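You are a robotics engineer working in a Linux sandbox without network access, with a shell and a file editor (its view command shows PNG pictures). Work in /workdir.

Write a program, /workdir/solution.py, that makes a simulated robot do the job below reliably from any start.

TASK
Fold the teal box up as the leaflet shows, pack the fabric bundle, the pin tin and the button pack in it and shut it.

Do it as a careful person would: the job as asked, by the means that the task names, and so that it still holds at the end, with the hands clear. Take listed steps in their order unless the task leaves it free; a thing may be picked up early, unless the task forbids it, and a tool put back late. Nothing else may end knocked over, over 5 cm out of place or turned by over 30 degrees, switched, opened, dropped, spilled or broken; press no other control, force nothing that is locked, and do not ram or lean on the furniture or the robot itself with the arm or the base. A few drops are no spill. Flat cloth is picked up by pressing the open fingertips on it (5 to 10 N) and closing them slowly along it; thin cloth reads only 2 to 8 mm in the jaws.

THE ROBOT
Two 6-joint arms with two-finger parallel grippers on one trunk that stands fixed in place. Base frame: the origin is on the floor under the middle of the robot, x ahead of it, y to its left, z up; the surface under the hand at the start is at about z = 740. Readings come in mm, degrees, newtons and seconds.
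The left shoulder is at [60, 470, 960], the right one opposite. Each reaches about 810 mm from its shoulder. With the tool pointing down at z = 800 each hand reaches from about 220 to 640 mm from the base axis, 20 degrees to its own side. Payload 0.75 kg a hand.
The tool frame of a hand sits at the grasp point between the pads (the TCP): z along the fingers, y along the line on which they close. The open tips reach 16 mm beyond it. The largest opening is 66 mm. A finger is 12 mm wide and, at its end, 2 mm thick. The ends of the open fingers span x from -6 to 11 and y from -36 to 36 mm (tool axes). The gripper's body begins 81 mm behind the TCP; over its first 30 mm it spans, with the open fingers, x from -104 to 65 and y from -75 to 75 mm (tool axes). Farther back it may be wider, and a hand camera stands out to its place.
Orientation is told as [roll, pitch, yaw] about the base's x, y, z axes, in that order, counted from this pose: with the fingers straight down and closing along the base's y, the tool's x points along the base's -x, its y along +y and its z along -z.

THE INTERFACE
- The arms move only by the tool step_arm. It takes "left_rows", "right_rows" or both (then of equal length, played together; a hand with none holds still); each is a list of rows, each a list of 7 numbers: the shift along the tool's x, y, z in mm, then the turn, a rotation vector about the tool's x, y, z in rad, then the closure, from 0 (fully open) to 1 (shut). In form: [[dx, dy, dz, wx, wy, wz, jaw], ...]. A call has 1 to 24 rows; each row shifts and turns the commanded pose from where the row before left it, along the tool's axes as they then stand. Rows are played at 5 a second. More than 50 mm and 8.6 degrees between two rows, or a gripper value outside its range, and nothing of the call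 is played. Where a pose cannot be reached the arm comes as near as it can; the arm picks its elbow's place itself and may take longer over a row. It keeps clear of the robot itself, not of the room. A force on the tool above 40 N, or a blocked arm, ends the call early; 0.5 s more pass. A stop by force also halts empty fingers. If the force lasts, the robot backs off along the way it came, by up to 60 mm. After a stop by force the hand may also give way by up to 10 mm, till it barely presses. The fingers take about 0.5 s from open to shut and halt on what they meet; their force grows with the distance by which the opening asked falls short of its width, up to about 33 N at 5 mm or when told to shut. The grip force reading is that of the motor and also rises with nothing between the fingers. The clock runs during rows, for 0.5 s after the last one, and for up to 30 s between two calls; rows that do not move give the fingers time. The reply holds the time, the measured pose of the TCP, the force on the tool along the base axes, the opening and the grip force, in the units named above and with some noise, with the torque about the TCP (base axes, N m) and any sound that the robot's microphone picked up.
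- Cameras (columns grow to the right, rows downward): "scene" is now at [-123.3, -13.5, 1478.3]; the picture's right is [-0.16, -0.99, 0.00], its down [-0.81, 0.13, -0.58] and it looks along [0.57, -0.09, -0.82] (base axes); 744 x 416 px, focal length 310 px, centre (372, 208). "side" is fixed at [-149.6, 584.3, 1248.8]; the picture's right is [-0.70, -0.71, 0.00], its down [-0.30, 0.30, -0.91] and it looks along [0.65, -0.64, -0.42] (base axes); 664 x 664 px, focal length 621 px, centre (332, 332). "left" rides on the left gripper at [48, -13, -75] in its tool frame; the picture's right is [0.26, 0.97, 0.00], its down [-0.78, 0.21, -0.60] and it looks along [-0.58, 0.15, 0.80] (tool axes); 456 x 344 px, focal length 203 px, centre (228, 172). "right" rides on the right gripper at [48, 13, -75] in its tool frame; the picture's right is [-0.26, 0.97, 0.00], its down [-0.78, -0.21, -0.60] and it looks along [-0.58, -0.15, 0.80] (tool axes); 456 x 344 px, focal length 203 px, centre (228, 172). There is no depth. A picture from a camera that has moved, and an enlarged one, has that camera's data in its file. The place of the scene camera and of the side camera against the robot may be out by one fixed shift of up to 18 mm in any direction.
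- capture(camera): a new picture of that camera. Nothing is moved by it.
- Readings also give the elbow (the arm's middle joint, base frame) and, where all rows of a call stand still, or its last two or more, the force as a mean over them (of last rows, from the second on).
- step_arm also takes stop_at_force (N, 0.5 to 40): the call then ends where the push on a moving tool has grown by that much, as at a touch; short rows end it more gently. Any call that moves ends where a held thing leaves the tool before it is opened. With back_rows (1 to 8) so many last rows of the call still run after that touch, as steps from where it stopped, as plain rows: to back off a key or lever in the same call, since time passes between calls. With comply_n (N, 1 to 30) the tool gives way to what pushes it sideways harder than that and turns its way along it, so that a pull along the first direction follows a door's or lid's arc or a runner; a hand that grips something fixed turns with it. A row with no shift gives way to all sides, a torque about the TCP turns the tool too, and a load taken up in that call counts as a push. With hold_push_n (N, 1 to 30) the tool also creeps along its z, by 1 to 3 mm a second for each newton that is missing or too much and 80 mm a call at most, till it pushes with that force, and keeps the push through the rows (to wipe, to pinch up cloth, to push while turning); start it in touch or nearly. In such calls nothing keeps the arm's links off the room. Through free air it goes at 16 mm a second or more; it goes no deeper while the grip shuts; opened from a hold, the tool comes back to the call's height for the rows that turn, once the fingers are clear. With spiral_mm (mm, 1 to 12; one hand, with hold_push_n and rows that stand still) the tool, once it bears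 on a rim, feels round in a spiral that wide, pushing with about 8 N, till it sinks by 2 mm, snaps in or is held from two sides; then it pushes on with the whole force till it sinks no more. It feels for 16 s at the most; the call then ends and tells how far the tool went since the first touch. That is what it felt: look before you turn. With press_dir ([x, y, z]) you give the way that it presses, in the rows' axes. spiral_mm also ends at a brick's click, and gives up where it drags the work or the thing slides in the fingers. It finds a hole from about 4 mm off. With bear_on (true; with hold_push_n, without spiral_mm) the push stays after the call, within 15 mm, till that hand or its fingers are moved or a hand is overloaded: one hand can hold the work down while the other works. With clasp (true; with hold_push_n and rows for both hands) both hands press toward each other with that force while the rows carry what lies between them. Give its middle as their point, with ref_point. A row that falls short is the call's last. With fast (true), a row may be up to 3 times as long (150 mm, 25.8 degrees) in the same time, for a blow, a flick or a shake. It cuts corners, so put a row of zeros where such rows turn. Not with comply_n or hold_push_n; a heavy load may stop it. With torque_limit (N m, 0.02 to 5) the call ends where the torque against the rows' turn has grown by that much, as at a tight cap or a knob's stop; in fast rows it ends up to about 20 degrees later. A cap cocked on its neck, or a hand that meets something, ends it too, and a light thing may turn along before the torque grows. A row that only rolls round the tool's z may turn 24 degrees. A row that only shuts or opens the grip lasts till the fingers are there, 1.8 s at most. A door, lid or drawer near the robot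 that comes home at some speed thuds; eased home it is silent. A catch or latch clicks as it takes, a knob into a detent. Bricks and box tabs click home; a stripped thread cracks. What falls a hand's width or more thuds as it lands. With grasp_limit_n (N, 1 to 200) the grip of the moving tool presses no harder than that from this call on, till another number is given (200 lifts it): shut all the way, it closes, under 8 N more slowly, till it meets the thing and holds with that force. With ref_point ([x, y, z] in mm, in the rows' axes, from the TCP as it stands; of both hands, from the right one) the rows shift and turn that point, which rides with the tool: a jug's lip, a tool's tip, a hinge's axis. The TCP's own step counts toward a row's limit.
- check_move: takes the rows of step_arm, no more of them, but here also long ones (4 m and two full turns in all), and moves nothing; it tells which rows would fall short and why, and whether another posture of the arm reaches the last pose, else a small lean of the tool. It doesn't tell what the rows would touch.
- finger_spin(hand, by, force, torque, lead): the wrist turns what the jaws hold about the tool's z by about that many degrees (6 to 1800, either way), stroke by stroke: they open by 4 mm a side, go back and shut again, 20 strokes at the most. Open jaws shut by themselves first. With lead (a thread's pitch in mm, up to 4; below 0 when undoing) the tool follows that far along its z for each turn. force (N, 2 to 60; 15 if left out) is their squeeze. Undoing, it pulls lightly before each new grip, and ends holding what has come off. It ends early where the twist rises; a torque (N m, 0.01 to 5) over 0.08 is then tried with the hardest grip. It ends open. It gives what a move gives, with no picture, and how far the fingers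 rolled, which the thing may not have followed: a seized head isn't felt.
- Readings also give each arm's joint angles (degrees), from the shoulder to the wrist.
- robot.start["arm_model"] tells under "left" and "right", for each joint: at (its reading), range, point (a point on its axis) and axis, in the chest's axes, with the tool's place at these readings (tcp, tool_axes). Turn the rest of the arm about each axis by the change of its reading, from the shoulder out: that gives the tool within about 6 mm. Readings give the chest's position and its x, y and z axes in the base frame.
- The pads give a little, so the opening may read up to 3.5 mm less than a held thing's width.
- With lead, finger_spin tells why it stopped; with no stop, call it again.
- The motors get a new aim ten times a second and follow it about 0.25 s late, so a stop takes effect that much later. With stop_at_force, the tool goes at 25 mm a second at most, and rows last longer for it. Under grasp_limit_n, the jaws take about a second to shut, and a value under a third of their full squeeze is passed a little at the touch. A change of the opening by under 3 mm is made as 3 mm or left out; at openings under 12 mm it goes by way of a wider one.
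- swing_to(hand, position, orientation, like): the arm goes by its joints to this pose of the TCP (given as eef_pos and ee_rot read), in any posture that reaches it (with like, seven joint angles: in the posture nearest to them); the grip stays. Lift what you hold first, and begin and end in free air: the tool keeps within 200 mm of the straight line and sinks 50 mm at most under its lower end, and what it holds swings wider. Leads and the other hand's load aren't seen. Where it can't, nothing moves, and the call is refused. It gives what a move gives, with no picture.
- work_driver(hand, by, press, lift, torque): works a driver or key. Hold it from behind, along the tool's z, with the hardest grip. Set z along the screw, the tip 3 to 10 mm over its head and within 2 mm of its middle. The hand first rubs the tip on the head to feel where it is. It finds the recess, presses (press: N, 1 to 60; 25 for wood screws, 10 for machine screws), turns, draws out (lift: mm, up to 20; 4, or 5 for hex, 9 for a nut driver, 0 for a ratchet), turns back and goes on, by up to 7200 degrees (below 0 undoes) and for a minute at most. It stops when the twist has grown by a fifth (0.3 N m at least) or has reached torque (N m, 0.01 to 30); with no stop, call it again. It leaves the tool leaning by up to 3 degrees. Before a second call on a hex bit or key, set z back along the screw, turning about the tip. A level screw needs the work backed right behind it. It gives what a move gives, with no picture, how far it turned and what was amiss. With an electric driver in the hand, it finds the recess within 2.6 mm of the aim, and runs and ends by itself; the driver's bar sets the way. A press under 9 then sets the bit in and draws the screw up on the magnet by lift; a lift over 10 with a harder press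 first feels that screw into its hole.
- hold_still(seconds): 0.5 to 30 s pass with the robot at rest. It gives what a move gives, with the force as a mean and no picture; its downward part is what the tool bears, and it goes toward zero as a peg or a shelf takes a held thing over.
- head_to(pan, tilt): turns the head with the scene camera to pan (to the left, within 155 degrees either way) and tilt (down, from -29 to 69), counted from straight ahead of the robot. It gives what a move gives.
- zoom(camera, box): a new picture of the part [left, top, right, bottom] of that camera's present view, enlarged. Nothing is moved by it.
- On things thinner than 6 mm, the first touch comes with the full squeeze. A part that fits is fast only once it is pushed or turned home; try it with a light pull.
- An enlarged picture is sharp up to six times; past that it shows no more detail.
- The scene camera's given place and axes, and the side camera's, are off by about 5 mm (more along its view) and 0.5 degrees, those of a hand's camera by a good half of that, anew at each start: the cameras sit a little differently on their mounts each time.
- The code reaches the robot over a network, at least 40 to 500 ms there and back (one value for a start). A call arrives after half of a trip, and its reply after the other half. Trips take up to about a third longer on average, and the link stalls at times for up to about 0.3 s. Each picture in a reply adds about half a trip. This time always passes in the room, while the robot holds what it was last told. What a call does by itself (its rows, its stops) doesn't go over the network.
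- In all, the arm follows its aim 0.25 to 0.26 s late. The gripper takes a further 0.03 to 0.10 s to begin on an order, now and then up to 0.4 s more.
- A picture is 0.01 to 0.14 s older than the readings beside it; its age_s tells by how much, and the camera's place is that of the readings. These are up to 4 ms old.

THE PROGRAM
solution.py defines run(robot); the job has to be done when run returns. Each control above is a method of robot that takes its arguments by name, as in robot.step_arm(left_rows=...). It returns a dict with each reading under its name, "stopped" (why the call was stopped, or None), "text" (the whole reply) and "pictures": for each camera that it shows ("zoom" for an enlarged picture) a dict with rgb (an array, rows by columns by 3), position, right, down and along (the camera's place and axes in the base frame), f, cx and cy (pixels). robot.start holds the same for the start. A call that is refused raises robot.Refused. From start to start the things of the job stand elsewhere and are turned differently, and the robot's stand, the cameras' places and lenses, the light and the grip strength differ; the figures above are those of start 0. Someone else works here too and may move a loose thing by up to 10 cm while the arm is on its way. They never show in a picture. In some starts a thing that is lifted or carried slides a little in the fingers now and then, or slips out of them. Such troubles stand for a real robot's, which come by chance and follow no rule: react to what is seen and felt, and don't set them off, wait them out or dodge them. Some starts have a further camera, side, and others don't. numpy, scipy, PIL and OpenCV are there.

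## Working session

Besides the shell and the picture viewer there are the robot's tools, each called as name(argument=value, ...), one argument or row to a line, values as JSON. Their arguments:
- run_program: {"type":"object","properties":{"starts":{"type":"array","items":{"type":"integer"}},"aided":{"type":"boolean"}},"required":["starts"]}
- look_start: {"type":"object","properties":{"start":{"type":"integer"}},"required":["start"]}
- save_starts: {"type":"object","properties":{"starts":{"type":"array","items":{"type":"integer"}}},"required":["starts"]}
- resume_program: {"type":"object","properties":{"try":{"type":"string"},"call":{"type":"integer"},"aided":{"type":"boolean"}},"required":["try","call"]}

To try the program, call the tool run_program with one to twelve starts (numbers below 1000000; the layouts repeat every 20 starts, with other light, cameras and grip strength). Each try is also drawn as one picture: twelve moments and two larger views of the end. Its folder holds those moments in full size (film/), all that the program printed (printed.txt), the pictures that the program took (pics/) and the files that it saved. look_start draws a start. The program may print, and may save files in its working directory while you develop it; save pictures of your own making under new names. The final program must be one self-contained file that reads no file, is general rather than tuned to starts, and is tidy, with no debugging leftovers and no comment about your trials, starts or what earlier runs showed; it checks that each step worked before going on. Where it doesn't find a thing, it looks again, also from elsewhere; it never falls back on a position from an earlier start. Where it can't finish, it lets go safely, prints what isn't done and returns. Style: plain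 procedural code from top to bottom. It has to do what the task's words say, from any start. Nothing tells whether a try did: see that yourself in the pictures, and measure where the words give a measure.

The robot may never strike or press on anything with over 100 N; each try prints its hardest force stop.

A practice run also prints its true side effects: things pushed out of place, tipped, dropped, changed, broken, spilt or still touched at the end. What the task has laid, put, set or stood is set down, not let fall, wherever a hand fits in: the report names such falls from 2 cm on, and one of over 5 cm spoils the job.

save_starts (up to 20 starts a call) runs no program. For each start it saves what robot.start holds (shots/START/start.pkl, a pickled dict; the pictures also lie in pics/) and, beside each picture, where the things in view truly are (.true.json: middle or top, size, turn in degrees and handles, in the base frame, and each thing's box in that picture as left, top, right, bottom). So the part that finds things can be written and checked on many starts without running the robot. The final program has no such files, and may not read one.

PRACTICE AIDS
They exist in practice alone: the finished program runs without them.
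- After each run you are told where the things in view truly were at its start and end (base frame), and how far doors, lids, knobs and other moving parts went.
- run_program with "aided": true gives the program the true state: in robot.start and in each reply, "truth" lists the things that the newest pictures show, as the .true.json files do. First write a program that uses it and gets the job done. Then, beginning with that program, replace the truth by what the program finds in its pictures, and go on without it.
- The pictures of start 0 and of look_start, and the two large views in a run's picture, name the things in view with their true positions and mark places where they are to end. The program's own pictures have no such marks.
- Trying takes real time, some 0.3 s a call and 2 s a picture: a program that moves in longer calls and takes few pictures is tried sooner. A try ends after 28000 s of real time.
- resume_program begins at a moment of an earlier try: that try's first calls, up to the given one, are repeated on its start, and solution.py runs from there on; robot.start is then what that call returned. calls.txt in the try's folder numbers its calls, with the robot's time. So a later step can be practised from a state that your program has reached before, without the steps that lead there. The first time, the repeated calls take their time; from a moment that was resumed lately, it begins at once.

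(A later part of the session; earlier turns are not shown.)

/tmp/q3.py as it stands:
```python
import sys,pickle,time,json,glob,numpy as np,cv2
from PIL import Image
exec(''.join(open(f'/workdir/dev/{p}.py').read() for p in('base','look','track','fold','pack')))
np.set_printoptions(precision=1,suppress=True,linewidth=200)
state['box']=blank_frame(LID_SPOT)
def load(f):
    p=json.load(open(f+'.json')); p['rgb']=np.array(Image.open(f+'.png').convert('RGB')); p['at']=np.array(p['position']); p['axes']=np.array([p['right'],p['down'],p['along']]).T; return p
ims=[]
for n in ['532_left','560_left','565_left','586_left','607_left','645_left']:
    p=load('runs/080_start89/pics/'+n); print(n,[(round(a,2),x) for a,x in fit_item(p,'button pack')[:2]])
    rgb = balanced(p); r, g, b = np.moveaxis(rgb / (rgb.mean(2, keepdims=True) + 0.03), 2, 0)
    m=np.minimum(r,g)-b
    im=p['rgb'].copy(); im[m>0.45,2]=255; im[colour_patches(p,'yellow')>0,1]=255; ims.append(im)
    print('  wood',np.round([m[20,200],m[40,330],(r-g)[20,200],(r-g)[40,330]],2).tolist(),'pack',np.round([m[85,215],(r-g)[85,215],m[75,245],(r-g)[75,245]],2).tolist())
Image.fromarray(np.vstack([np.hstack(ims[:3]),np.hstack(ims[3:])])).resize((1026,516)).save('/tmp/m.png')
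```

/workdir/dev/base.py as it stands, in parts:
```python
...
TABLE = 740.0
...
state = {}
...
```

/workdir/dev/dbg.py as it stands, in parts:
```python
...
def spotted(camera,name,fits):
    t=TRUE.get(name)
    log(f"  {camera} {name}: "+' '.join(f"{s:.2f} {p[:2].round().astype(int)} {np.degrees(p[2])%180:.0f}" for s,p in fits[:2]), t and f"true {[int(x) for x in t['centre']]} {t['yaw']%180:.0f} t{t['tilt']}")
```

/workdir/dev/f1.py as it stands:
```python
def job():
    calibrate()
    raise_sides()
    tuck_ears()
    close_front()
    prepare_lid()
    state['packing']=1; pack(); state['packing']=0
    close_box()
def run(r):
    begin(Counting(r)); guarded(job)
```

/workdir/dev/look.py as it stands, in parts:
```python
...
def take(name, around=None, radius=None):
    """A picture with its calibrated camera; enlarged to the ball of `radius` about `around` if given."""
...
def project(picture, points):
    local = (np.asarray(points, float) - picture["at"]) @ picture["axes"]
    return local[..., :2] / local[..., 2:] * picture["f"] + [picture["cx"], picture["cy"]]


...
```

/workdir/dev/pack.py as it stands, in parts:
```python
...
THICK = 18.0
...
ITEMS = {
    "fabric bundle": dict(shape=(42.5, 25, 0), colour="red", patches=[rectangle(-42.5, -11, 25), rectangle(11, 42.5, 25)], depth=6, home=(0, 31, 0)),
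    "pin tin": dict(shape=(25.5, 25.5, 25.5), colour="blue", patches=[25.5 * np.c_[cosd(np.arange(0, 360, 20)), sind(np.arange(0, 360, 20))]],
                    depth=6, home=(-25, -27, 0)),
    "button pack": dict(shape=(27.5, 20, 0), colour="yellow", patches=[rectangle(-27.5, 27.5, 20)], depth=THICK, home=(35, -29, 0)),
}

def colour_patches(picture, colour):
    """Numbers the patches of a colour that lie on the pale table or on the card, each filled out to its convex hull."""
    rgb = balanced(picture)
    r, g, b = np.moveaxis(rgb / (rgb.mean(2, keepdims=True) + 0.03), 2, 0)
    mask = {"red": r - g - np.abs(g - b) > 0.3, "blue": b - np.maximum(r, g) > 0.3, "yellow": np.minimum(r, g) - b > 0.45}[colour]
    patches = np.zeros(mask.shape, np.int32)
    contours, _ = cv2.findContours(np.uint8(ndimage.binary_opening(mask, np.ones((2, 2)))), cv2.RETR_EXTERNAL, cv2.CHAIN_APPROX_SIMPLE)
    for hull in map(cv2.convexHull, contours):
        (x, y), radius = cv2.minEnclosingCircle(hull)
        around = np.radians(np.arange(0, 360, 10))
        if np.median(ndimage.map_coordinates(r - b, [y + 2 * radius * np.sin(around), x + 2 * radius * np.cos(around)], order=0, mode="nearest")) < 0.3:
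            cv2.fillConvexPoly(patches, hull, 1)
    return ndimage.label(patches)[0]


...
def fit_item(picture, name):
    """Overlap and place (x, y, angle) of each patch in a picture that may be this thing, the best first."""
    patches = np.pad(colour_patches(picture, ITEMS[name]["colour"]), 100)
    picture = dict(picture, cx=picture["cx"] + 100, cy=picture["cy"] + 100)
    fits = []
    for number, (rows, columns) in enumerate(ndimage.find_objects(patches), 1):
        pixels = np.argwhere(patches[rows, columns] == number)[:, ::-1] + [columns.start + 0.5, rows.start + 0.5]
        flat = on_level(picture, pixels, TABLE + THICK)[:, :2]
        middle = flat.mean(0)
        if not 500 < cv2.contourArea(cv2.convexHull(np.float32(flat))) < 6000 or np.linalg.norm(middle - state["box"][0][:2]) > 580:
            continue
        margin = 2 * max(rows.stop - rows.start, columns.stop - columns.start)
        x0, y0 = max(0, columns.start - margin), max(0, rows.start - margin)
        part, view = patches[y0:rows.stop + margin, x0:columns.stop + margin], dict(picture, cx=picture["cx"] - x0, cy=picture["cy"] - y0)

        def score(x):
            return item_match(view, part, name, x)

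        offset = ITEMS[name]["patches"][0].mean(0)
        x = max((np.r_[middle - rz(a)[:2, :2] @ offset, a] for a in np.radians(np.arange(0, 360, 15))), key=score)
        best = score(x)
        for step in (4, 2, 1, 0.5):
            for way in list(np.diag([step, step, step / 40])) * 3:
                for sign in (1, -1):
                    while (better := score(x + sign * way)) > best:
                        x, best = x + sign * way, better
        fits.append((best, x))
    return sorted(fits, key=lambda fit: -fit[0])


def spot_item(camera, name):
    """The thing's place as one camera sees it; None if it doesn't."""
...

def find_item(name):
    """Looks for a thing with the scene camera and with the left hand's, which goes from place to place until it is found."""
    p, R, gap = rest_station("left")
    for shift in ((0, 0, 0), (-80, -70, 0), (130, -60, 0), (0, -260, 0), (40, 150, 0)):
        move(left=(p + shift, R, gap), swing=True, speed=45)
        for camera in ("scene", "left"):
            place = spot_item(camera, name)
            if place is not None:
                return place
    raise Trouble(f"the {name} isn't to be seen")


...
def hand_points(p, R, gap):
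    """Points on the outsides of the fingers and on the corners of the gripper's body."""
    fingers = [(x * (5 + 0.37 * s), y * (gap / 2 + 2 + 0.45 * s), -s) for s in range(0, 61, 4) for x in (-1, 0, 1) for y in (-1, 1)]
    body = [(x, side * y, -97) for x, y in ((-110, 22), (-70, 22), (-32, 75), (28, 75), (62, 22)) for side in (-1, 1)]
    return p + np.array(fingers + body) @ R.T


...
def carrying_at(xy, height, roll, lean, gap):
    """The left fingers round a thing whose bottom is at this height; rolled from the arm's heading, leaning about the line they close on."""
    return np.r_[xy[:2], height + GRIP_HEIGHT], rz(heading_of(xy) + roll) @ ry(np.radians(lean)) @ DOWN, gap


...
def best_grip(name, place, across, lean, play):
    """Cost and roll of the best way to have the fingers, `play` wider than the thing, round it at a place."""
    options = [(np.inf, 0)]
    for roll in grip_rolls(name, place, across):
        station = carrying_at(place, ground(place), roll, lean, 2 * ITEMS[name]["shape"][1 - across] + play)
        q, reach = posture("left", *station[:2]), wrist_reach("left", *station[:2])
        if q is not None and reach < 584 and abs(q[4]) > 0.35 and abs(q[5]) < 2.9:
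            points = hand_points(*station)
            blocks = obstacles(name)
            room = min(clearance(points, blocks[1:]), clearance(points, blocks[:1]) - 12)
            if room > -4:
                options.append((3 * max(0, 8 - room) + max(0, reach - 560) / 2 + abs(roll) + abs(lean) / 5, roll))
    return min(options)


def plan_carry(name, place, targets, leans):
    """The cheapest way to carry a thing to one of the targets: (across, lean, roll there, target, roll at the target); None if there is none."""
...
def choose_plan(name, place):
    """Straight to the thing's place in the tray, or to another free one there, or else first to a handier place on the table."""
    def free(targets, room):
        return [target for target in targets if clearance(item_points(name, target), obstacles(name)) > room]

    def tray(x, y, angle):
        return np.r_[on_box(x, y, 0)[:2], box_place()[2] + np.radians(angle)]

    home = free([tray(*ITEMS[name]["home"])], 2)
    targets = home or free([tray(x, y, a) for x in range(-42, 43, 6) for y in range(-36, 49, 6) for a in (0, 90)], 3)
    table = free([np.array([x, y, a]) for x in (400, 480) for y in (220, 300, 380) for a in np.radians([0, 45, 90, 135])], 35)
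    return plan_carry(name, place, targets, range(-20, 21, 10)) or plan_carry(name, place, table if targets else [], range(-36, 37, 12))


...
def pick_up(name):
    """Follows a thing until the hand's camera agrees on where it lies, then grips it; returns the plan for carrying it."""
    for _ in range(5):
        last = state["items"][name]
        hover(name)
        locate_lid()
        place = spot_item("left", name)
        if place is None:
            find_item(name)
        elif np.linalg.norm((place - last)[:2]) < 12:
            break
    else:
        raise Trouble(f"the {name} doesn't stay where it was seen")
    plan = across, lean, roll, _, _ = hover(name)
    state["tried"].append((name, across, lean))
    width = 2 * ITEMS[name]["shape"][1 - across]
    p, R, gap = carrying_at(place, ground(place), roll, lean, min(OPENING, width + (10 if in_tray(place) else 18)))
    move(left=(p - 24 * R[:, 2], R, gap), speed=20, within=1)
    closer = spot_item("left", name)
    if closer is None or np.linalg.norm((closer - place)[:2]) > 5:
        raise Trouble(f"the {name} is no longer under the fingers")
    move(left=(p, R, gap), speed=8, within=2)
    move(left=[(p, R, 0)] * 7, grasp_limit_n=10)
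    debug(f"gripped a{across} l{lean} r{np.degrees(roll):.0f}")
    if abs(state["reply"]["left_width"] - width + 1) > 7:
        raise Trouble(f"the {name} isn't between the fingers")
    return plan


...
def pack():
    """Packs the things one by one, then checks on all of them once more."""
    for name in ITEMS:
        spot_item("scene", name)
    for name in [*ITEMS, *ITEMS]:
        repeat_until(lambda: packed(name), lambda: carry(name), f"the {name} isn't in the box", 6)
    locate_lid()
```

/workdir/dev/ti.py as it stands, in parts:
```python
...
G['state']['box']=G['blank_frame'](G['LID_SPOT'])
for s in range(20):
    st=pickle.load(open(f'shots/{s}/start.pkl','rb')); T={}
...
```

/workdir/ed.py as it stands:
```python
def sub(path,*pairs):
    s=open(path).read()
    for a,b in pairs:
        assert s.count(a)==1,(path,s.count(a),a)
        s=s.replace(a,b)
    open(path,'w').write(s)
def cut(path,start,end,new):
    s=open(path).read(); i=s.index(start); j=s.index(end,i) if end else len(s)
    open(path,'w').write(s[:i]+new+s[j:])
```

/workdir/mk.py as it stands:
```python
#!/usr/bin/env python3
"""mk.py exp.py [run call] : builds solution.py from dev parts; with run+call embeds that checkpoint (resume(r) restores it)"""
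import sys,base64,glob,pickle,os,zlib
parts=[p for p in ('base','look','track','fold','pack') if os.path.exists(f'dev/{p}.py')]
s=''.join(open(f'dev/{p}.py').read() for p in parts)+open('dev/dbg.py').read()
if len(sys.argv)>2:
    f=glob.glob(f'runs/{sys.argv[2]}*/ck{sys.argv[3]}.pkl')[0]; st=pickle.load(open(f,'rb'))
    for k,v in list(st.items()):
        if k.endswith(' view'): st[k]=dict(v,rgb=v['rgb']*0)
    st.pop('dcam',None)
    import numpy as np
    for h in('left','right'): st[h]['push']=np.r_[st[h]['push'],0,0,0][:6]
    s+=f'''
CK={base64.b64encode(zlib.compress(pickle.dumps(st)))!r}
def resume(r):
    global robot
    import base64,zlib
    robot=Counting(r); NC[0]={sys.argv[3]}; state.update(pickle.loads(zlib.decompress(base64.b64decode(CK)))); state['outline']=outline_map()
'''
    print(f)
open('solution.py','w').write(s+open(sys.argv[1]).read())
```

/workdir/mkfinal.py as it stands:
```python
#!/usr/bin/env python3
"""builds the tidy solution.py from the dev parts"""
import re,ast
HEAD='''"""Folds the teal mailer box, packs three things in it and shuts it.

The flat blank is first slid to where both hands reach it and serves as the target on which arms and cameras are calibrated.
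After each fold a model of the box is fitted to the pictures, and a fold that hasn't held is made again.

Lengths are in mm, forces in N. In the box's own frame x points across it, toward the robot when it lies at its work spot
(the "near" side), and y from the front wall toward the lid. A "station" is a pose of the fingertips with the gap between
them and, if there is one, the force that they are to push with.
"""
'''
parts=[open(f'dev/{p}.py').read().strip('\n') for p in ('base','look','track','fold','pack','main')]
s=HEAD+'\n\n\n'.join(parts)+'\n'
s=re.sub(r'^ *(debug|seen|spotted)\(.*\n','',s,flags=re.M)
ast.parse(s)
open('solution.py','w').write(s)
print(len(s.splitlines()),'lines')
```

View /tmp/m.png

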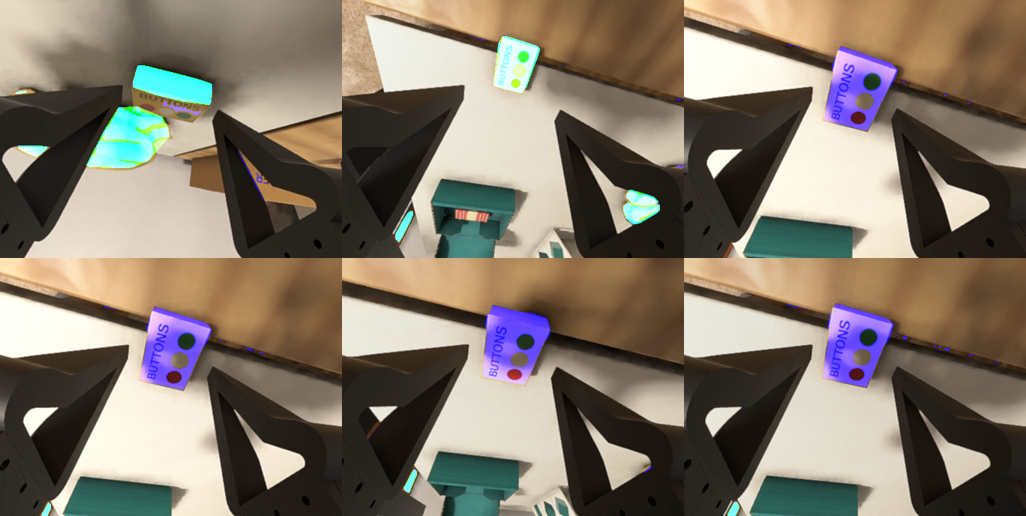

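```bash
cd /workdir && python3 - <<'E'
from ed import *
sub('dev/pack.py',
('''def colour_patches(picture, colour):
    """Numbers the patches of a colour that lie on the pale table or on the card, each filled out to its convex hull."""
''','''def colour_patches(picture, name):
    """Numbers the patches of a thing's colour that lie on the pale table, on the card or where it last was, each filled out to its convex hull."""
    colour = ITEMS[name]["colour"]
    last = project(picture, np.r_[state["items"][name][:2], TABLE + THICK]) if name in state["items"] else np.full(2, np.inf)
'''),
('''        if np.median(ndimage.map_coordinates(r - b, [y + 2 * radius * np.sin(around), x + 2 * radius * np.cos(around)], order=0, mode="nearest")) < 0.3:
''','''        warmth = ndimage.map_coordinates(r - b, [y + 2 * radius * np.sin(around), x + 2 * radius * np.cos(around)], order=0, mode="nearest")
        if np.percentile(warmth, 40) < 0.3 or np.linalg.norm(last - [x, y]) < 1.5 * radius:
'''),
('''colour_patches(picture, ITEMS[name]["colour"])''','''colour_patches(picture, name)'''),
('''def find_item(name):
''','''def still_there(name, place):
    """Whether the left hand's camera, which from close by may make out just a part of the thing, has it at this place."""
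    fits = fit_item(take("left"), name)
    spotted("close", name, fits)
    return any(score > 0.35 and np.linalg.norm((at - place)[:2]) < 5 + 1.5 * state["attempt"] for score, at in fits)


def find_item(name):
'''),
('''    closer = spot_item("left", name)
    if closer is None or np.linalg.norm((closer - place)[:2]) > 5:
''','''    if not still_there(name, place):
'''),
('''        if place is None:
            find_item(name)
        elif np.linalg.norm''','''        if place is None:
            place = find_item(name)
        if np.linalg.norm'''),
('''until the hand's camera agrees on where it lies''','''until two looks agree on where it lies'''),
('''or else first to a handier place on the table."""''','''or else first to a handier place just in front of the tray."""'''),
('''    table = free([np.array([x, y, a]) for x in (400, 480) for y in (220, 300, 380) for a in np.radians([0, 45, 90, 135])], 35)
''','''    table = free([tray(x, y, a) for x in (0, -55, -110) for y in (-185, -245) for a in (0, 45, 90, 135)], 30)
'''))
E
cat dev/tp.py; sed -i "s/state\['box'\]=blank_frame(LID_SPOT)/state['box']=blank_frame(LID_SPOT); state['items']={}/; s/colour_patches(p,'yellow')/colour_patches(p,'button pack')/; /wood/d" /tmp/q3.py; python3 /tmp/q3.py; sed -i "s/^for s in range(20):/G['state']['items']={}\nfor s in range(20):/" dev/ti.py; python3 dev/ti.py
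```

```text
import sys,pickle,time,json,glob,numpy as np,cv2
G={'__name__':'x'}; exec(''.join(open(f'/workdir/dev/{p}.py').read() for p in('base','look','track','fold','pack')),G)
np.set_printoptions(precision=0,suppress=True,linewidth=200); st=G['state']
st['box']=G['blank_frame'](G['LID_SPOT']+[0,10,0]); st['tried']=[]; st['left']=dict(offset=np.zeros(6),shift=np.zeros(3))
for s in range(20):
    T={}
    for f in glob.glob(f'shots/{s}/pics/*.true.json'): T.update({t['name']:t for t in json.load(open(f))['things']})
    st['items']={n:np.r_[T[n]['centre'][:2],np.radians(T[n]['yaw'])] for n in G['ITEMS'] if n in T}; o=[]; t0=time.time()
    for n in list(st['items']):
        o.append('|')
        for k in range(3):
            pl=G['choose_plan'](n,st['items'][n])
            if not pl: o.append('NONE'); break
            a,l,r,t,r2=pl; c=[G['best_grip'](n,p,a,l,g)[0] for p,g in((st['items'][n],12),(t,6))]
            o.append(f"a{a} l{l} r{np.degrees(r):.0f}>{np.degrees(r2):.0f} c{c[0]:.0f},{c[1]:.0f}"+('' if G['in_tray'](t) else f' via {t[:2]};')); st['items'][n]=t
            if G['in_tray'](t): break
    print(s,*o,f'{time.time()-t0:.1f}s')
532_left [(np.float64(0.6), array([678.9, 252.9,   1.8]))]
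560_left [(np.float64(0.92), array([405.1, 372.9,   1.5])), (np.float64(0.34), array([ 214.1, -128.6,    1.3]))]
565_left [(np.float64(0.94), array([401.5, 373.4,   1.5]))]
586_left [(np.float64(0.94), array([401.4, 372.8,   1.5])), (np.float64(0.21), array([237.6, -69.9,   1.3]))]
607_left [(np.float64(0.95), array([401.6, 375.7,   1.6])), (np.float64(0.31), array([231.7, -74.3,   1.2]))]
645_left [(np.float64(0.94), array([401.6, 373. ,   1.5])), (np.float64(0.29), array([240.2, -55.1,   1.3]))]
0 | [384. 253.] s:0.70@10/5 l:0.86@8/-2 | [672. 271.] s:0.78@18 l:0.77@19 | [640. 171.] s:0.74@12/-10 l:0.70@20/15
1 | [369. 307.] s:0.71@9/5 l:0.88@14/3 | [531. 231.] s:0.86@7 l:0.90@8 | [670. 239.] s:0.65@5/73 l:0.73@4/-12
2 | [353. 280.] s:0.72@25/3 l:0.87@2/2 | [455. 275.] s:0.91@28 l:0.89@4 | [601. 262.] s:0.79@32/-5 l:0.79@7/-2
3 | [359. 262.] s:0.68@10/6 l: | [476. 234.] s:0.82@11 l:0.89@39 | [497. 337.] s:0.77@11/-3 l:0.93@29/-7
4 | [265. 226.] s:0.75@17/2 l: | [370. 362.] s:0.88@24 l:0.98@12 | [470. 261.] s:0.82@27/6 l:0.97@12/-0
5 | [325. 285.] s:0.65@6/-3 l:0.63@18/-2 | [316. 384.] s:0.82@6 l:0.93@13 | [514. 348.] s:0.76@11/20 l:0.86@19/0
6 | [332. 257.] s:0.63@20/2 l:0.71@27/9 | [535. 265.] s:0.65@17 l:0.75@55 | [460. 231.] s:0.76@15/-6 l:0.83@38/14
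7 | [247. 299.] s:0.58@10/-9 l: | [349. 299.] s:0.82@10 l:0.76@7 | [464. 263.] s:0.74@10/0 l:0.92@8/-3
8 | [267. 383.] s:0.69@11/6 l:0.54@62/1 | [361. 314.] s:0.86@8 l:0.93@11 | [477. 330.] s:0.72@9/10 l:0.88@16/3
9 | [379. 308.] s:0.64@19/-6 l:0.90@8/-1 | [261. 245.] s:0.86@12 l: | [676. 257.] s:0.61@19/83 l:0.75@12/-8,0.33@237
10 | [372. 343.] s:0.70@14/5 l:0.87@12/-3 | [413. 245.] s:0.91@14 l:0.94@16 | [573. 306.] s:0.82@21/1 l:0.83@20/-9
11 | [235. 382.] s:0.53@21/-13 l: | [441. 397.] s:0.81@11 l:0.91@19 | [334. 428.] s:0.76@15/-7 l:0.96@20/2
12 | [342. 267.] s:0.65@3/7 l:0.90@12/4 | [607. 272.] s:0.33@8 l:0.82@9 | [503. 304.] s:0.69@2/17,0.42@263 l:0.87@8/4,0.18@234
13 | [391. 321.] s:0.59@22/-5 l:0.88@8/1 | [488. 309.] s:0.76@23 l:0.90@6 | [312. 246.] s:0.78@13/-6 l:
14 | [299. 333.] s:0.58@5/5 l:0.88@32/4 | [445. 225.] s:0.80@5 l:0.85@41 | [551. 261.] s:0.71@5/16 l:0.80@47/11
15 | [269. 271.] s:0.74@11/-1 l:0.54@55/1 | [457. 249.] s:0.81@11 l:0.96@3 | [550. 303.] s:0.73@13/-12 l:0.81@5/3
16 | [384. 347.] s:0.64@19/-2 l:0.91@13/-5 | [494. 360.] s:0.77@11 l:0.91@4 | [549. 270.] s:0.73@19/2 l:
17 | [345. 365.] s:0.66@17/-2 l:0.84@18/1 | [524. 376.] s:0.72@15 l:0.84@17 | [502. 291.] s:0.78@16/13 l:0.79@17/-11
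18 | [307. 315.] s:0.61@8/2 l:0.74@5/-3 | [412. 303.] s:0.82@5 l:0.90@8 | [636. 315.] s:0.66@6/24 l:0.75@28/4
19 | [379. 243.] s:0.72@11/2 l:0.65@12/-3 | [542. 271.] s:0.88@12 l: | [432. 360.] s:0.83@13/7 l:0.94@5/2
```

```bash
cd /workdir && python3 dev/tp.py | grep -E "via|NONE"; cat > dev/tp2.py <<'E'
import sys,pickle,time,json,glob,numpy as np,cv2
from multiprocessing import Pool
G={'__name__':'x'}; exec(''.join(open(f'/workdir/dev/{p}.py').read() for p in('base','look','track','fold','pack')),G)
np.set_printoptions(precision=0,suppress=True,linewidth=200); st=G['state']
st['box']=G['blank_frame'](G['LID_SPOT']+[0,10,0]); st['tried']=[]; st['left']=dict(offset=np.zeros(6),shift=np.zeros(3))
def one(a):
    s,k0=a; rng=np.random.default_rng(s*100+k0); T={}
    for f in glob.glob(f'shots/{s}/pics/*.true.json'): T.update({t['name']:t for t in json.load(open(f))['things']})
    st['items']={n:np.r_[T[n]['centre'][:2],np.radians(T[n]['yaw'])] for n in G['ITEMS'] if n in T}; out=[]
    for i,n in enumerate(list(st['items'])):
        if i==k0%3:
            while True:
                d=rng.uniform(40,100); a=rng.uniform(0,6.3); p=st['items'][n]+[d*np.cos(a),d*np.sin(a),rng.uniform(-.4,.4)]
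                if G['clearance'](G['item_points'](n,p),G['obstacles'](n))>8 and 225<p[0]<740: break
            st['items'][n]=p
        p0=st['items'][n]*[1,1,57.3]
        for k in range(4):
            pl=G['choose_plan'](n,st['items'][n])
            if not pl: out.append(f'{s} {n} {p0} NONE at {k}'); break
            st['tried'].append((n,pl[0],pl[1])); st['items'][n]=pl[3]
            if G['in_tray'](pl[3]):
                if k: out.append(f'via{k}')
                break
        else: out.append(f'{s} {n} {p0} LOOP')
    st['tried']=[]
    return out
if __name__=='__main__':
    from collections import Counter
    with Pool(8) as P: print(Counter(sum(P.map(one,[(s,k) for s in range(20) for k in range(18)]),[])))
E
time python3 dev/tp2.py
```

```text
1 | a0 l-10 r79>56 c3,26 | a0 l0 r-6>-39 c0,16 | a1 l-36 r32>-12 c8,7 via [391. 270.]; a0 l0 r78>56 c1,16 0.1s
9 | a0 l-10 r-73>56 c3,26 | a0 l10 r10>-69 c2,17 | a1 l-36 r27>-12 c8,7 via [391. 270.]; a0 l0 r78>56 c1,16 0.1s
11 | a0 l36 r-21>-12 c10,7 via [391. 270.]; a0 l-10 r-12>56 c2,26 | a0 l0 r7>-39 c0,16 | a0 l0 r-81>56 c1,16 0.1s
Counter({'via1': 43, '0 pin tin [740. 250.  61.] NONE at 0': 1, '0 button pack [673.  89.  55.] NONE at 0': 1, '0 pin tin [735. 225.  90.] NONE at 0': 1, '0 button pack [699. 167.  46.] NONE at 0': 1, '0 pin tin [729. 199.  91.] NONE at 0': 1, '9 button pack [720. 230. 112.] NONE at 0': 1, '9 button pack [710. 196.  99.] NONE at 0': 1, '11 fabric bundle [228. 330. 113.] NONE at 0': 1, '11 fabric bundle [237. 287. 113.] NONE at 0': 1})
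real	0m14.577s
user	0m28.170s
sys	0m0.140s
```

```bash
cd /workdir && cp dev/pack.py /tmp/pack_keep.py && python3 - <<'E'
from ed import *
sub('dev/pack.py',
('''    return plan_carry(name, place, targets, range(-20, 21, 10)) or plan_carry(name, place, table if targets else [], range(-36, 37, 12))
''','''    if not targets:
        return None
    return (plan_carry(name, place, targets, range(-20, 21, 10)) or plan_carry(name, place, table, range(-36, 37, 12))
            or plan_carry(name, place, table, (-48, -42, 42, 48)))
'''),
('''            if room > -4:
''','''            if room > -4 and points[:, 2].min() > TABLE:
'''))
E
python3 dev/tp2.py; python3 dev/tp.py | grep -E "via|NONE"; python3 - <<'E'
import numpy as np
exec(''.join(open(f'/workdir/dev/{p}.py').read() for p in('base','look','track','fold','pack')))
for l in (-48,-42,-36,36,42,48):
    P=hand_points(*carrying_at(np.array([700,230.]),TABLE,0,l,50)); print(l,P[:-10,2].min().round(1),P[-10:,2].min().round(1))
E
```

```text
Counter({'via1': 49, '9 button pack [720. 230. 112.] NONE at 0': 1, '11 fabric bundle [228. 330. 113.] NONE at 0': 1, '11 fabric bundle [237. 287. 113.] NONE at 0': 1})
1 | a0 l-10 r79>56 c3,26 | a0 l0 r-6>-39 c0,16 | a1 l-36 r32>-12 c8,7 via [391. 270.]; a0 l0 r78>56 c1,16 0.1s
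9 | a0 l-10 r-73>56 c3,26 | a0 l10 r10>-69 c2,17 | a1 l-36 r27>-12 c8,7 via [391. 270.]; a0 l0 r78>56 c1,16 0.2s
11 | a0 l36 r-21>-12 c10,7 via [391. 270.]; a0 l-10 r-12>56 c2,26 | a0 l0 r7>-39 c0,16 | a0 l0 r-81>56 c1,16 0.1s
-48 741.3 763.8
-42 741.7 775.6
-36 742.1 787.0
36 742.1 758.8
42 741.7 743.5
48 741.3 728.2
```

```bash
cd /workdir && python3 - <<'E'
from ed import *
sub('dev/pack.py',('(-48, -42, 42, 48)','(-48, -42)'),(' and points[:, 2].min() > TABLE',''))
E
python3 dev/tp2.py; python3 mk.py dev/f1.py && (LID=-2 python3 dev/fake.py | tail -2 | cut -c1-150); rm -rf bak/dev081; cp -r dev bak/dev081; python3 mkfinal.py; cp solution.py bak/final081.py; grep -n -i -E "debug|truth|open\(|pickle|trial|spotted" solution.py; awk 'length>160' solution.py | wc -l; sed -n '/^def pick_up/,/^def holding/p' solution.py
```

```text
Counter({'via1': 49, '9 button pack [720. 230. 112.] NONE at 0': 1, '11 fabric bundle [228. 330. 113.] NONE at 0': 1, '11 fabric bundle [237. 287. 113.] NONE at 0': 1})
! park:987 go_to_rest:560 n15 apart145 | l q4>72 reach513 plat148 dq8 body216 box78 q=[-13  -5 112   0  73  67] | r q4>45 reach417 plat148 dq5 body152
calls, seconds [203, 547.5999999999997]
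1919 lines
0
def pick_up(name):
    """Follows a thing until two looks agree on where it lies, then grips it; returns the plan for carrying it."""
    for _ in range(5):
        last = state["items"][name]
        hover(name)
        locate_lid()
        place = spot_item("left", name)
        if place is None:
            place = find_item(name)
        if np.linalg.norm((place - last)[:2]) < 12:
            break
    else:
        raise Trouble(f"the {name} doesn't stay where it was seen")
    plan = across, lean, roll, _, _ = hover(name)
    state["tried"].append((name, across, lean))
    width = 2 * ITEMS[name]["shape"][1 - across]
    p, R, gap = carrying_at(place, ground(place), roll, lean, min(OPENING, width + (10 if in_tray(place) else 18)))
    move(left=(p - 24 * R[:, 2], R, gap), speed=20, within=1)
    if not still_there(name, place):
        raise Trouble(f"the {name} is no longer under the fingers")
    move(left=(p, R, gap), speed=8, within=2)
    move(left=[(p, R, 0)] * 7, grasp_limit_n=10)
    if abs(state["reply"]["left_width"] - width + 1) > 7:
        raise Trouble(f"the {name} isn't between the fingers")
    return plan


def holding():
```

run_program(
  starts=[129,121,90,91,92,93,94,95,96,97,98,99],
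)

```text
start 129: the program ran to its end; ended at 1463 s after 663 calls; force stops 0; side effects: none; picture: runs/081_start129/film.png
truly, at the start (base frame, mm): teal box middle [395.0, -74.0, 741.0], turned -144.0 degrees; fabric bundle middle [379.0, 308.0, 749.0], turned 80.0 degrees; teal box inside top [396.0, -75.0, 743.0], turned -144.0 degrees; pin tin middle [261.0, 245.0, 749.0], turned 22.0 degrees; button pack middle [676.0, 257.0, 749.0], turned 98.0 degrees; teal box front wall middle [330.0, 17.0, 741.0], turned to -0.0 degrees (shut 90.0, open 0.0); teal box right side middle [308.0, -136.0, 741.0], turned to -0.0 degrees (shut 90.0, open 0.0); teal box wall top middle [313.0, 41.0, 741.0], turned to -0.0 degrees (shut 90.0, open 0.0); teal box right front ear middle [243.0, -45.0, 741.0], turned to -0.0 degrees (shut 90.0, open 0.0); teal box inner wall middle [296.0, 64.0, 741.0], turned to -0.0 degrees (shut 90.0, open 0.0); teal box left side middle [482.0, -11.0, 741.0], turned to -0.0 degrees (shut 90.0, open 0.0); teal box left front ear middle [416.0, 80.0, 741.0], turned to -0.0 degrees (shut 90.0, open 0.0); teal box back wall middle [461.0, -165.0, 741.0], turned to -0.0 degrees (shut 90.0, open 0.0); teal box right back ear middle [374.0, -227.0, 741.0], turned to 0.0 degrees (shut 90.0, open 0.0); teal box left back ear middle [548.0, -102.0, 741.0], turned to 0.0 degrees (shut 90.0, open 0.0); teal box lid middle [524.0, -252.0, 741.0], turned to 0.0 degrees (shut 90.0, open 0.0)
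truly, at the end (base frame, mm): teal box middle [404.0, 38.0, 741.0], turned -178.0 degrees; fabric bundle middle [403.0, 14.0, 752.0], turned -180.0 degrees; teal box inside top [404.0, 37.0, 743.0], turned -178.0 degrees; pin tin middle [388.0, 75.0, 752.0], turned -26.0 degrees; button pack middle [444.0, 72.0, 752.0], turned -179.0 degrees; folded yellow t-shirt middle [418.0, -703.0, 771.0], turned -89.0 degrees; teal box wall top middle [401.0, 122.0, 793.0], turned to 83.9 degrees (shut 90.0, open 0.0); folded yellow t-shirt middle [416.0, -700.0, 750.0], turned -91.0 degrees; teal box front wall middle [401.0, 125.0, 767.0], turned to 89.5 degrees (shut 90.0, open 0.0); teal box right front ear middle [349.0, 120.0, 767.0], turned to 89.6 degrees (shut 90.0, open 0.0); teal box inner wall middle [401.0, 118.0, 768.0], turned to 95.2 degrees (shut 90.0, open 0.0); teal box left front ear middle [454.0, 123.0, 767.0], turned to 89.6 degrees (shut 90.0, open 0.0); teal box lid flap middle [402.0, 114.0, 765.0], turned to 85.3 degrees (shut 90.0, open 0.0); teal box lid middle [404.0, 31.0, 789.0], turned to 94.5 degrees (shut 90.0, open 0.0); teal box right side middle [322.0, 36.0, 767.0], turned to 89.6 degrees (shut 90.0, open 0.0); teal box right lid wing middle [328.0, 32.0, 769.0], turned to 93.1 degrees (shut 90.0, open 0.0)
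truly, parts that move: teal box front wall turns from 90 (shut) to 0 (open) degrees: -0 at the start, -0.1 to 90.6 on the way, 89.5 at the end; teal box right side turns from 90 (shut) to 0 (open) degrees: -0 at the start, -0 to 141 on the way, 89.6 at the end; teal box wall top turns from 90 (shut) to 0 (open) degrees: -0 at the start, -0.1 to 95 on the way, 83.9 at the end; teal box right front ear turns from 90 (shut) to 0 (open) degrees: -0 at the start, -13.4 to 145.2 on the way, 89.6 at the end; teal box inner wall turns from 90 (shut) to 0 (open) degrees: -0 at the start, -0 to 107.6 on the way, 95.2 at the end; teal box left side turns from 90 (shut) to 0 (open) degrees: -0 at the start, -0 to 135.6 on the way, 88.9 at the end; teal box left front ear turns from 90 (shut) to 0 (open) degrees: -0 at the start, -2.4 to 143.5 on the way, 89.6 at the end; teal box back wall turns from 90 (shut) to 0 (open) degrees: -0 at the start, -2.1 to 90.5 on the way, 87.8 at the end
Done: find the flat box.
Done: fold up the sides.
Done: fold in the ears.
Done: fold and latch the front wall.
Done: fold the back wall, the wings and the flap.
A step failed and is taken up again: the left hand can't reach [462. 266. 773.]
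Done: pack the three things.
Done: shut the lid.

start 121: the program ran to its end; ended at 1080 s after 611 calls; force stops 0; side effects: none; picture: runs/081_start121/film.png
truly, at the start (base frame, mm): teal box middle [443.0, -76.0, 741.0], turned -146.0 degrees; fabric bundle middle [369.0, 307.0, 749.0], turned 51.0 degrees; teal box inside top [444.0, -78.0, 743.0], turned -146.0 degrees; pin tin middle [531.0, 231.0, 749.0], turned -153.0 degrees; button pack middle [670.0, 239.0, 749.0], turned -79.0 degrees; teal box right front ear middle [291.0, -42.0, 741.0], turned to -0.0 degrees (shut 90.0, open 0.0); teal box front wall middle [380.0, 17.0, 741.0], turned to -0.0 degrees (shut 90.0, open 0.0); teal box right side middle [353.0, -136.0, 741.0], turned to -0.0 degrees (shut 90.0, open 0.0); teal box wall top middle [364.0, 41.0, 741.0], turned to -0.0 degrees (shut 90.0, open 0.0); teal box inner wall middle [349.0, 65.0, 741.0], turned to -0.0 degrees (shut 90.0, open 0.0); teal box left front ear middle [469.0, 77.0, 741.0], turned to -0.0 degrees (shut 90.0, open 0.0); teal box right back ear middle [415.0, -229.0, 741.0], turned to 0.0 degrees (shut 90.0, open 0.0); teal box left side middle [532.0, -17.0, 741.0], turned to -0.0 degrees (shut 90.0, open 0.0); teal box back wall middle [505.0, -170.0, 741.0], turned to -0.0 degrees (shut 90.0, open 0.0); teal box left back ear middle [594.0, -110.0, 741.0], turned to 0.0 degrees (shut 90.0, open 0.0)
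truly, at the end (base frame, mm): teal box middle [399.0, 37.0, 741.0], turned -176.0 degrees; fabric bundle middle [403.0, 7.0, 752.0], turned 3.0 degrees; teal box inside top [399.0, 36.0, 743.0], turned -176.0 degrees; pin tin middle [420.0, 67.0, 752.0], turned 162.0 degrees; button pack middle [361.0, 64.0, 752.0], turned 4.0 degrees; folded yellow t-shirt middle [468.0, -653.0, 771.0], turned -89.0 degrees; folded yellow t-shirt middle [466.0, -650.0, 750.0], turned -91.0 degrees; teal box wall top middle [392.0, 121.0, 793.0], turned to 84.7 degrees (shut 90.0, open 0.0); teal box front wall middle [392.0, 124.0, 767.0], turned to 89.5 degrees (shut 90.0, open 0.0); teal box inner wall middle [393.0, 117.0, 768.0], turned to 94.4 degrees (shut 90.0, open 0.0); teal box right front ear middle [340.0, 117.0, 767.0], turned to 89.6 degrees (shut 90.0, open 0.0); teal box left front ear middle [445.0, 125.0, 767.0], turned to 89.6 degrees (shut 90.0, open 0.0); teal box lid flap middle [393.0, 112.0, 771.0], turned to 87.1 degrees (shut 90.0, open 0.0); teal box lid middle [399.0, 30.0, 792.0], turned to 92.6 degrees (shut 90.0, open 0.0); teal box right lid wing middle [323.0, 28.0, 772.0], turned to 91.2 degrees (shut 90.0, open 0.0); teal box right side middle [317.0, 31.0, 767.0], turned to 89.5 degrees (shut 90.0, open 0.0)
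truly, parts that move: teal box right front ear turns from 90 (shut) to 0 (open) degrees: -0 at the start, -20.9 to 147.2 on the way, 89.6 at the end; teal box front wall turns from 90 (shut) to 0 (open) degrees: -0 at the start, -0 to 90.7 on the way, 89.5 at the end; teal box right side turns from 90 (shut) to 0 (open) degrees: -0 at the start, -0 to 143.6 on the way, 89.5 at the end; teal box wall top turns from 90 (shut) to 0 (open) degrees: -0 at the start, -0.1 to 96.8 on the way, 84.7 at the end; teal box inner wall turns from 90 (shut) to 0 (open) degrees: -0 at the start, -0 to 109.3 on the way, 94.4 at the end; teal box left front ear turns from 90 (shut) to 0 (open) degrees: -0 at the start, -3.4 to 143.1 on the way, 89.6 at the end; teal box right back ear turns from 90 (shut) to 0 (open) degrees: 0 at the start, -20.8 to 141.8 on the way, 89.4 at the end; teal box left side turns from 90 (shut) to 0 (open) degrees: -0 at the start, -0 to 136.2 on the way, 88.9 at the end
Done: find the flat box.
Done: fold up the sides.
Done: fold in the ears.
Done: fold and latch the front wall.
Done: fold the back wall, the wings and the flap.
A step failed and is taken up again: the button pack is no longer under the fingers
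A step failed and is taken up again: the button pack is no longer under the fingers
Done: pack the three things.
Done: shut the lid.

start 90: the program ran to its end; ended at 1112 s after 545 calls; force stops 0; side effects: none; picture: runs/081_start90/film.png
truly, at the start (base frame, mm): teal box middle [433.0, -26.0, 741.0], turned 162.0 degrees; fabric bundle middle [372.0, 343.0, 749.0], turned 19.0 degrees; teal box inside top [433.0, -28.0, 743.0], turned 162.0 degrees; pin tin middle [413.0, 245.0, 749.0], turned 135.0 degrees; button pack middle [573.0, 306.0, 749.0], turned -93.0 degrees; teal box right side middle [331.0, 6.0, 741.0], turned to -0.0 degrees (shut 90.0, open 0.0); teal box right back ear middle [298.0, -100.0, 741.0], turned to 0.0 degrees (shut 90.0, open 0.0); teal box right front ear middle [365.0, 114.0, 741.0], turned to -0.0 degrees (shut 90.0, open 0.0); teal box back wall middle [400.0, -133.0, 741.0], turned to -0.0 degrees (shut 90.0, open 0.0); teal box front wall middle [467.0, 81.0, 741.0], turned to -0.0 degrees (shut 90.0, open 0.0); teal box wall top middle [476.0, 109.0, 741.0], turned to -0.0 degrees (shut 90.0, open 0.0); teal box right lid wing middle [274.0, -209.0, 741.0], turned to 0.0 degrees (shut 90.0, open 0.0); teal box inner wall middle [485.0, 136.0, 741.0], turned to -0.0 degrees (shut 90.0, open 0.0); teal box left side middle [536.0, -58.0, 741.0], turned to -0.0 degrees (shut 90.0, open 0.0); teal box lid middle [367.0, -235.0, 741.0], turned to 0.0 degrees (shut 90.0, open 0.0); teal box left back ear middle [502.0, -165.0, 741.0], turned to 0.0 degrees (shut 90.0, open 0.0)
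truly, at the end (base frame, mm): teal box middle [399.0, 30.0, 741.0], turned -177.0 degrees; fabric bundle middle [401.0, -2.0, 752.0], turned 3.0 degrees; teal box inside top [399.0, 28.0, 743.0], turned -177.0 degrees; pin tin middle [423.0, 56.0, 752.0], turned 78.0 degrees; button pack middle [362.0, 56.0, 752.0], turned 4.0 degrees; folded yellow t-shirt middle [468.0, -653.0, 771.0], turned -89.0 degrees; folded yellow t-shirt middle [466.0, -650.0, 750.0], turned -91.0 degrees; teal box wall top middle [395.0, 113.0, 793.0], turned to 80.6 degrees (shut 90.0, open 0.0); teal box front wall middle [395.0, 116.0, 767.0], turned to 89.5 degrees (shut 90.0, open 0.0); teal box right front ear middle [342.0, 110.0, 767.0], turned to 89.6 degrees (shut 90.0, open 0.0); teal box inner wall middle [395.0, 109.0, 768.0], turned to 98.5 degrees (shut 90.0, open 0.0); teal box lid flap middle [395.0, 105.0, 773.0], turned to 87.6 degrees (shut 90.0, open 0.0); teal box left front ear middle [447.0, 116.0, 767.0], turned to 89.6 degrees (shut 90.0, open 0.0); teal box lid middle [400.0, 22.0, 793.0], turned to 92.1 degrees (shut 90.0, open 0.0); teal box right lid wing middle [323.0, 22.0, 773.0], turned to 92.7 degrees (shut 90.0, open 0.0); teal box right side middle [318.0, 25.0, 767.0], turned to 89.4 degrees (shut 90.0, open 0.0)
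truly, parts that move: teal box right side turns from 90 (shut) to 0 (open) degrees: -0 at the start, -0 to 142.3 on the way, 89.4 at the end; teal box right back ear turns from 90 (shut) to 0 (open) degrees: 0 at the start, -17.2 to 146.7 on the way, 89.4 at the end; teal box right front ear turns from 90 (shut) to 0 (open) degrees: -0 at the start, -17.2 to 144.7 on the way, 89.6 at the end; teal box back wall turns from 90 (shut) to 0 (open) degrees: -0 at the start, -2.1 to 90.5 on the way, 87.5 at the end; teal box front wall turns from 90 (shut) to 0 (open) degrees: -0 at the start, -0 to 90.6 on the way, 89.5 at the end; teal box wall top turns from 90 (shut) to 0 (open) degrees: -0 at the start, -0 to 96.9 on the way, 80.6 at the end; teal box right lid wing turns from 90 (shut) to 0 (open) degrees: 0 at the start, 0 to 159.3 on the way, 92.7 at the end; teal box inner wall turns from 90 (shut) to 0 (open) degrees: -0 at the start, -0 to 109.4 on the way, 98.5 at the end
Done: find the flat box.
Done: fold up the sides.
Done: fold in the ears.
Done: fold and latch the front wall.
Done: fold the back wall, the wings and the flap.
Done: pack the three things.
Done: shut the lid.

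start 91: the program ran to its end; ended at 1000 s after 545 calls; force stops 0; side effects: none; picture: runs/081_start91/film.png
truly, at the start (base frame, mm): teal box middle [427.0, -24.0, 741.0], turned -169.0 degrees; fabric bundle middle [235.0, 382.0, 749.0], turned 132.0 degrees; teal box inside top [428.0, -25.0, 743.0], turned -169.0 degrees; pin tin middle [441.0, 397.0, 749.0], turned -34.0 degrees; button pack middle [334.0, 428.0, 749.0], turned -90.0 degrees; teal box right side middle [322.0, -44.0, 741.0], turned to -0.0 degrees (shut 90.0, open 0.0); teal box right front ear middle [301.0, 67.0, 741.0], turned to -0.0 degrees (shut 90.0, open 0.0); teal box front wall middle [406.0, 87.0, 741.0], turned to -0.0 degrees (shut 90.0, open 0.0); teal box wall top middle [401.0, 115.0, 741.0], turned to -0.0 degrees (shut 90.0, open 0.0); teal box inner wall middle [395.0, 143.0, 741.0], turned to -0.0 degrees (shut 90.0, open 0.0); teal box right back ear middle [343.0, -154.0, 741.0], turned to 0.0 degrees (shut 90.0, open 0.0); teal box back wall middle [449.0, -134.0, 741.0], turned to -0.0 degrees (shut 90.0, open 0.0); teal box left side middle [533.0, -3.0, 741.0], turned to -0.0 degrees (shut 90.0, open 0.0); teal box left front ear middle [511.0, 107.0, 741.0], turned to -0.0 degrees (shut 90.0, open 0.0); teal box left back ear middle [554.0, -113.0, 741.0], turned to 0.0 degrees (shut 90.0, open 0.0); teal box right lid wing middle [374.0, -260.0, 741.0], turned to 0.0 degrees (shut 90.0, open 0.0)
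truly, at the end (base frame, mm): teal box middle [401.0, 38.0, 741.0], turned -176.0 degrees; fabric bundle middle [401.0, 9.0, 752.0], turned 3.0 degrees; teal box inside top [401.0, 36.0, 743.0], turned -176.0 degrees; pin tin middle [427.0, 62.0, 761.0], turned -114.0 degrees; button pack middle [365.0, 69.0, 752.0], turned 4.0 degrees; folded yellow t-shirt middle [368.0, -603.0, 771.0], turned -89.0 degrees; folded yellow t-shirt middle [366.0, -600.0, 750.0], turned -91.0 degrees; teal box wall top middle [396.0, 121.0, 793.0], turned to 82.8 degrees (shut 90.0, open 0.0); teal box front wall middle [396.0, 125.0, 767.0], turned to 89.5 degrees (shut 90.0, open 0.0); teal box right front ear middle [344.0, 118.0, 767.0], turned to 89.6 degrees (shut 90.0, open 0.0); teal box inner wall middle [396.0, 118.0, 768.0], turned to 96.3 degrees (shut 90.0, open 0.0); teal box lid flap middle [397.0, 113.0, 771.0], turned to 87.0 degrees (shut 90.0, open 0.0); teal box left front ear middle [448.0, 125.0, 767.0], turned to 89.6 degrees (shut 90.0, open 0.0); teal box lid middle [402.0, 31.0, 792.0], turned to 92.7 degrees (shut 90.0, open 0.0); teal box right side middle [320.0, 33.0, 767.0], turned to 89.6 degrees (shut 90.0, open 0.0); teal box right lid wing middle [325.0, 29.0, 772.0], turned to 90.5 degrees (shut 90.0, open 0.0)
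truly, parts that move: teal box right side turns from 90 (shut) to 0 (open) degrees: -0 at the start, -0 to 142.4 on the way, 89.6 at the end; teal box right front ear turns from 90 (shut) to 0 (open) degrees: -0 at the start, -17.3 to 144.7 on the way, 89.6 at the end; teal box front wall turns from 90 (shut) to 0 (open) degrees: -0 at the start, -0 to 90.7 on the way, 89.5 at the end; teal box wall top turns from 90 (shut) to 0 (open) degrees: -0 at the start, -0 to 96.4 on the way, 82.8 at the end; teal box inner wall turns from 90 (shut) to 0 (open) degrees: -0 at the start, -0 to 109.4 on the way, 96.3 at the end; teal box right back ear turns from 90 (shut) to 0 (open) degrees: 0 at the start, -17.2 to 142.2 on the way, 89.4 at the end; teal box back wall turns from 90 (shut) to 0 (open) degrees: -0 at the start, -2 to 90.5 on the way, 87.5 at the end; teal box left side turns from 90 (shut) to 0 (open) degrees: -0 at the start, -0 to 135.8 on the way, 88.8 at the end
Done: find the flat box.
Done: fold up the sides.
Done: fold in the ears.
Done: fold and latch the front wall.
Done: fold the back wall, the wings and the flap.
Done: pack the three things.
Done: shut the lid.

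start 92: the program ran to its end; ended at 1031 s after 540 calls; force stops 0; side effects: none; picture: runs/081_start92/film.png
truly, at the start (base frame, mm): teal box middle [497.0, -67.0, 741.0], turned -157.0 degrees; fabric bundle middle [342.0, 267.0, 749.0], turned -103.0 degrees; teal box inside top [497.0, -69.0, 743.0], turned -157.0 degrees; pin tin middle [607.0, 272.0, 749.0], turned -60.0 degrees; button pack middle [503.0, 304.0, 749.0], turned 103.0 degrees; teal box inner wall middle [430.0, 88.0, 741.0], turned to -0.0 degrees (shut 90.0, open 0.0); teal box right front ear middle [354.0, -7.0, 741.0], turned to -0.0 degrees (shut 90.0, open 0.0); teal box left front ear middle [550.0, 78.0, 741.0], turned to -0.0 degrees (shut 90.0, open 0.0); teal box wall top middle [441.0, 62.0, 741.0], turned to -0.0 degrees (shut 90.0, open 0.0); teal box right side middle [398.0, -110.0, 741.0], turned to -0.0 degrees (shut 90.0, open 0.0); teal box front wall middle [452.0, 36.0, 741.0], turned to -0.0 degrees (shut 90.0, open 0.0); teal box right back ear middle [443.0, -212.0, 741.0], turned to 0.0 degrees (shut 90.0, open 0.0); teal box back wall middle [541.0, -171.0, 741.0], turned to -0.0 degrees (shut 90.0, open 0.0); teal box left side middle [595.0, -25.0, 741.0], turned to -0.0 degrees (shut 90.0, open 0.0); teal box right lid wing middle [496.0, -310.0, 741.0], turned to 0.0 degrees (shut 90.0, open 0.0)
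truly, at the end (base frame, mm): teal box middle [400.0, 31.0, 741.0], turned -177.0 degrees; fabric bundle middle [401.0, 0.0, 752.0], turned 2.0 degrees; teal box inside top [400.0, 30.0, 743.0], turned -177.0 degrees; pin tin middle [423.0, 58.0, 752.0], turned 32.0 degrees; button pack middle [362.0, 60.0, 752.0], turned -178.0 degrees; folded yellow t-shirt middle [468.0, -653.0, 771.0], turned -89.0 degrees; folded yellow t-shirt middle [466.0, -650.0, 750.0], turned -91.0 degrees; teal box wall top middle [396.0, 115.0, 793.0], turned to 80.5 degrees (shut 90.0, open 0.0); teal box front wall middle [396.0, 118.0, 767.0], turned to 89.5 degrees (shut 90.0, open 0.0); teal box right front ear middle [344.0, 112.0, 767.0], turned to 89.6 degrees (shut 90.0, open 0.0); teal box inner wall middle [396.0, 111.0, 768.0], turned to 98.6 degrees (shut 90.0, open 0.0); teal box left front ear middle [449.0, 117.0, 767.0], turned to 89.6 degrees (shut 90.0, open 0.0); teal box lid flap middle [397.0, 108.0, 765.0], turned to 88.3 degrees (shut 90.0, open 0.0); teal box lid middle [400.0, 27.0, 789.0], turned to 92.0 degrees (shut 90.0, open 0.0); teal box right side middle [319.0, 27.0, 767.0], turned to 89.5 degrees (shut 90.0, open 0.0); teal box right lid wing middle [324.0, 26.0, 769.0], turned to 91.4 degrees (shut 90.0, open 0.0)
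truly, parts that move: teal box inner wall turns from 90 (shut) to 0 (open) degrees: -0 at the start, -0 to 107.3 on the way, 98.6 at the end; teal box right front ear turns from 90 (shut) to 0 (open) degrees: -0 at the start, -19.6 to 148.4 on the way, 89.6 at the end; teal box left front ear turns from 90 (shut) to 0 (open) degrees: -0 at the start, -2 to 143.7 on the way, 89.6 at the end; teal box wall top turns from 90 (shut) to 0 (open) degrees: -0 at the start, -0.1 to 95.9 on the way, 80.5 at the end; teal box right side turns from 90 (shut) to 0 (open) degrees: -0 at the start, -0 to 143.2 on the way, 89.5 at the end; teal box front wall turns from 90 (shut) to 0 (open) degrees: -0 at the start, -0 to 90.6 on the way, 89.5 at the end; teal box right back ear turns from 90 (shut) to 0 (open) degrees: 0 at the start, -19.6 to 143.2 on the way, 89.8 at the end; teal box back wall turns from 90 (shut) to 0 (open) degrees: -0 at the start, -2 to 90.5 on the way, 90.3 at the end
Done: find the flat box.
Done: fold up the sides.
Done: fold in the ears.
Done: fold and latch the front wall.
Done: fold the back wall, the wings and the flap.
Done: pack the three things.
Done: shut the lid.

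start 93: the program ran to its end; ended at 1204 s after 517 calls; force stops 0; side effects: none; picture: runs/081_start93/film.png
truly, at the start (base frame, mm): teal box middle [395.0, -23.0, 741.0], turned 175.0 degrees; fabric bundle middle [391.0, 321.0, 749.0], turned -92.0 degrees; teal box inside top [394.0, -25.0, 743.0], turned 175.0 degrees; pin tin middle [488.0, 309.0, 749.0], turned 62.0 degrees; button pack middle [312.0, 246.0, 749.0], turned 36.0 degrees; teal box right side middle [288.0, -13.0, 741.0], turned to -0.0 degrees (shut 90.0, open 0.0); teal box back wall middle [385.0, -135.0, 741.0], turned to -0.0 degrees (shut 90.0, open 0.0); teal box front wall middle [405.0, 89.0, 741.0], turned to -0.0 degrees (shut 90.0, open 0.0); teal box right back ear middle [278.0, -125.0, 741.0], turned to 0.0 degrees (shut 90.0, open 0.0); teal box right front ear middle [298.0, 99.0, 741.0], turned to -0.0 degrees (shut 90.0, open 0.0); teal box left side middle [501.0, -32.0, 741.0], turned to -0.0 degrees (shut 90.0, open 0.0); teal box wall top middle [407.0, 118.0, 741.0], turned to -0.0 degrees (shut 90.0, open 0.0); teal box inner wall middle [410.0, 146.0, 741.0], turned to -0.0 degrees (shut 90.0, open 0.0); teal box left back ear middle [491.0, -144.0, 741.0], turned to 0.0 degrees (shut 90.0, open 0.0); teal box left front ear middle [511.0, 80.0, 741.0], turned to -0.0 degrees (shut 90.0, open 0.0); teal box lid middle [375.0, -241.0, 741.0], turned to 0.0 degrees (shut 90.0, open 0.0)
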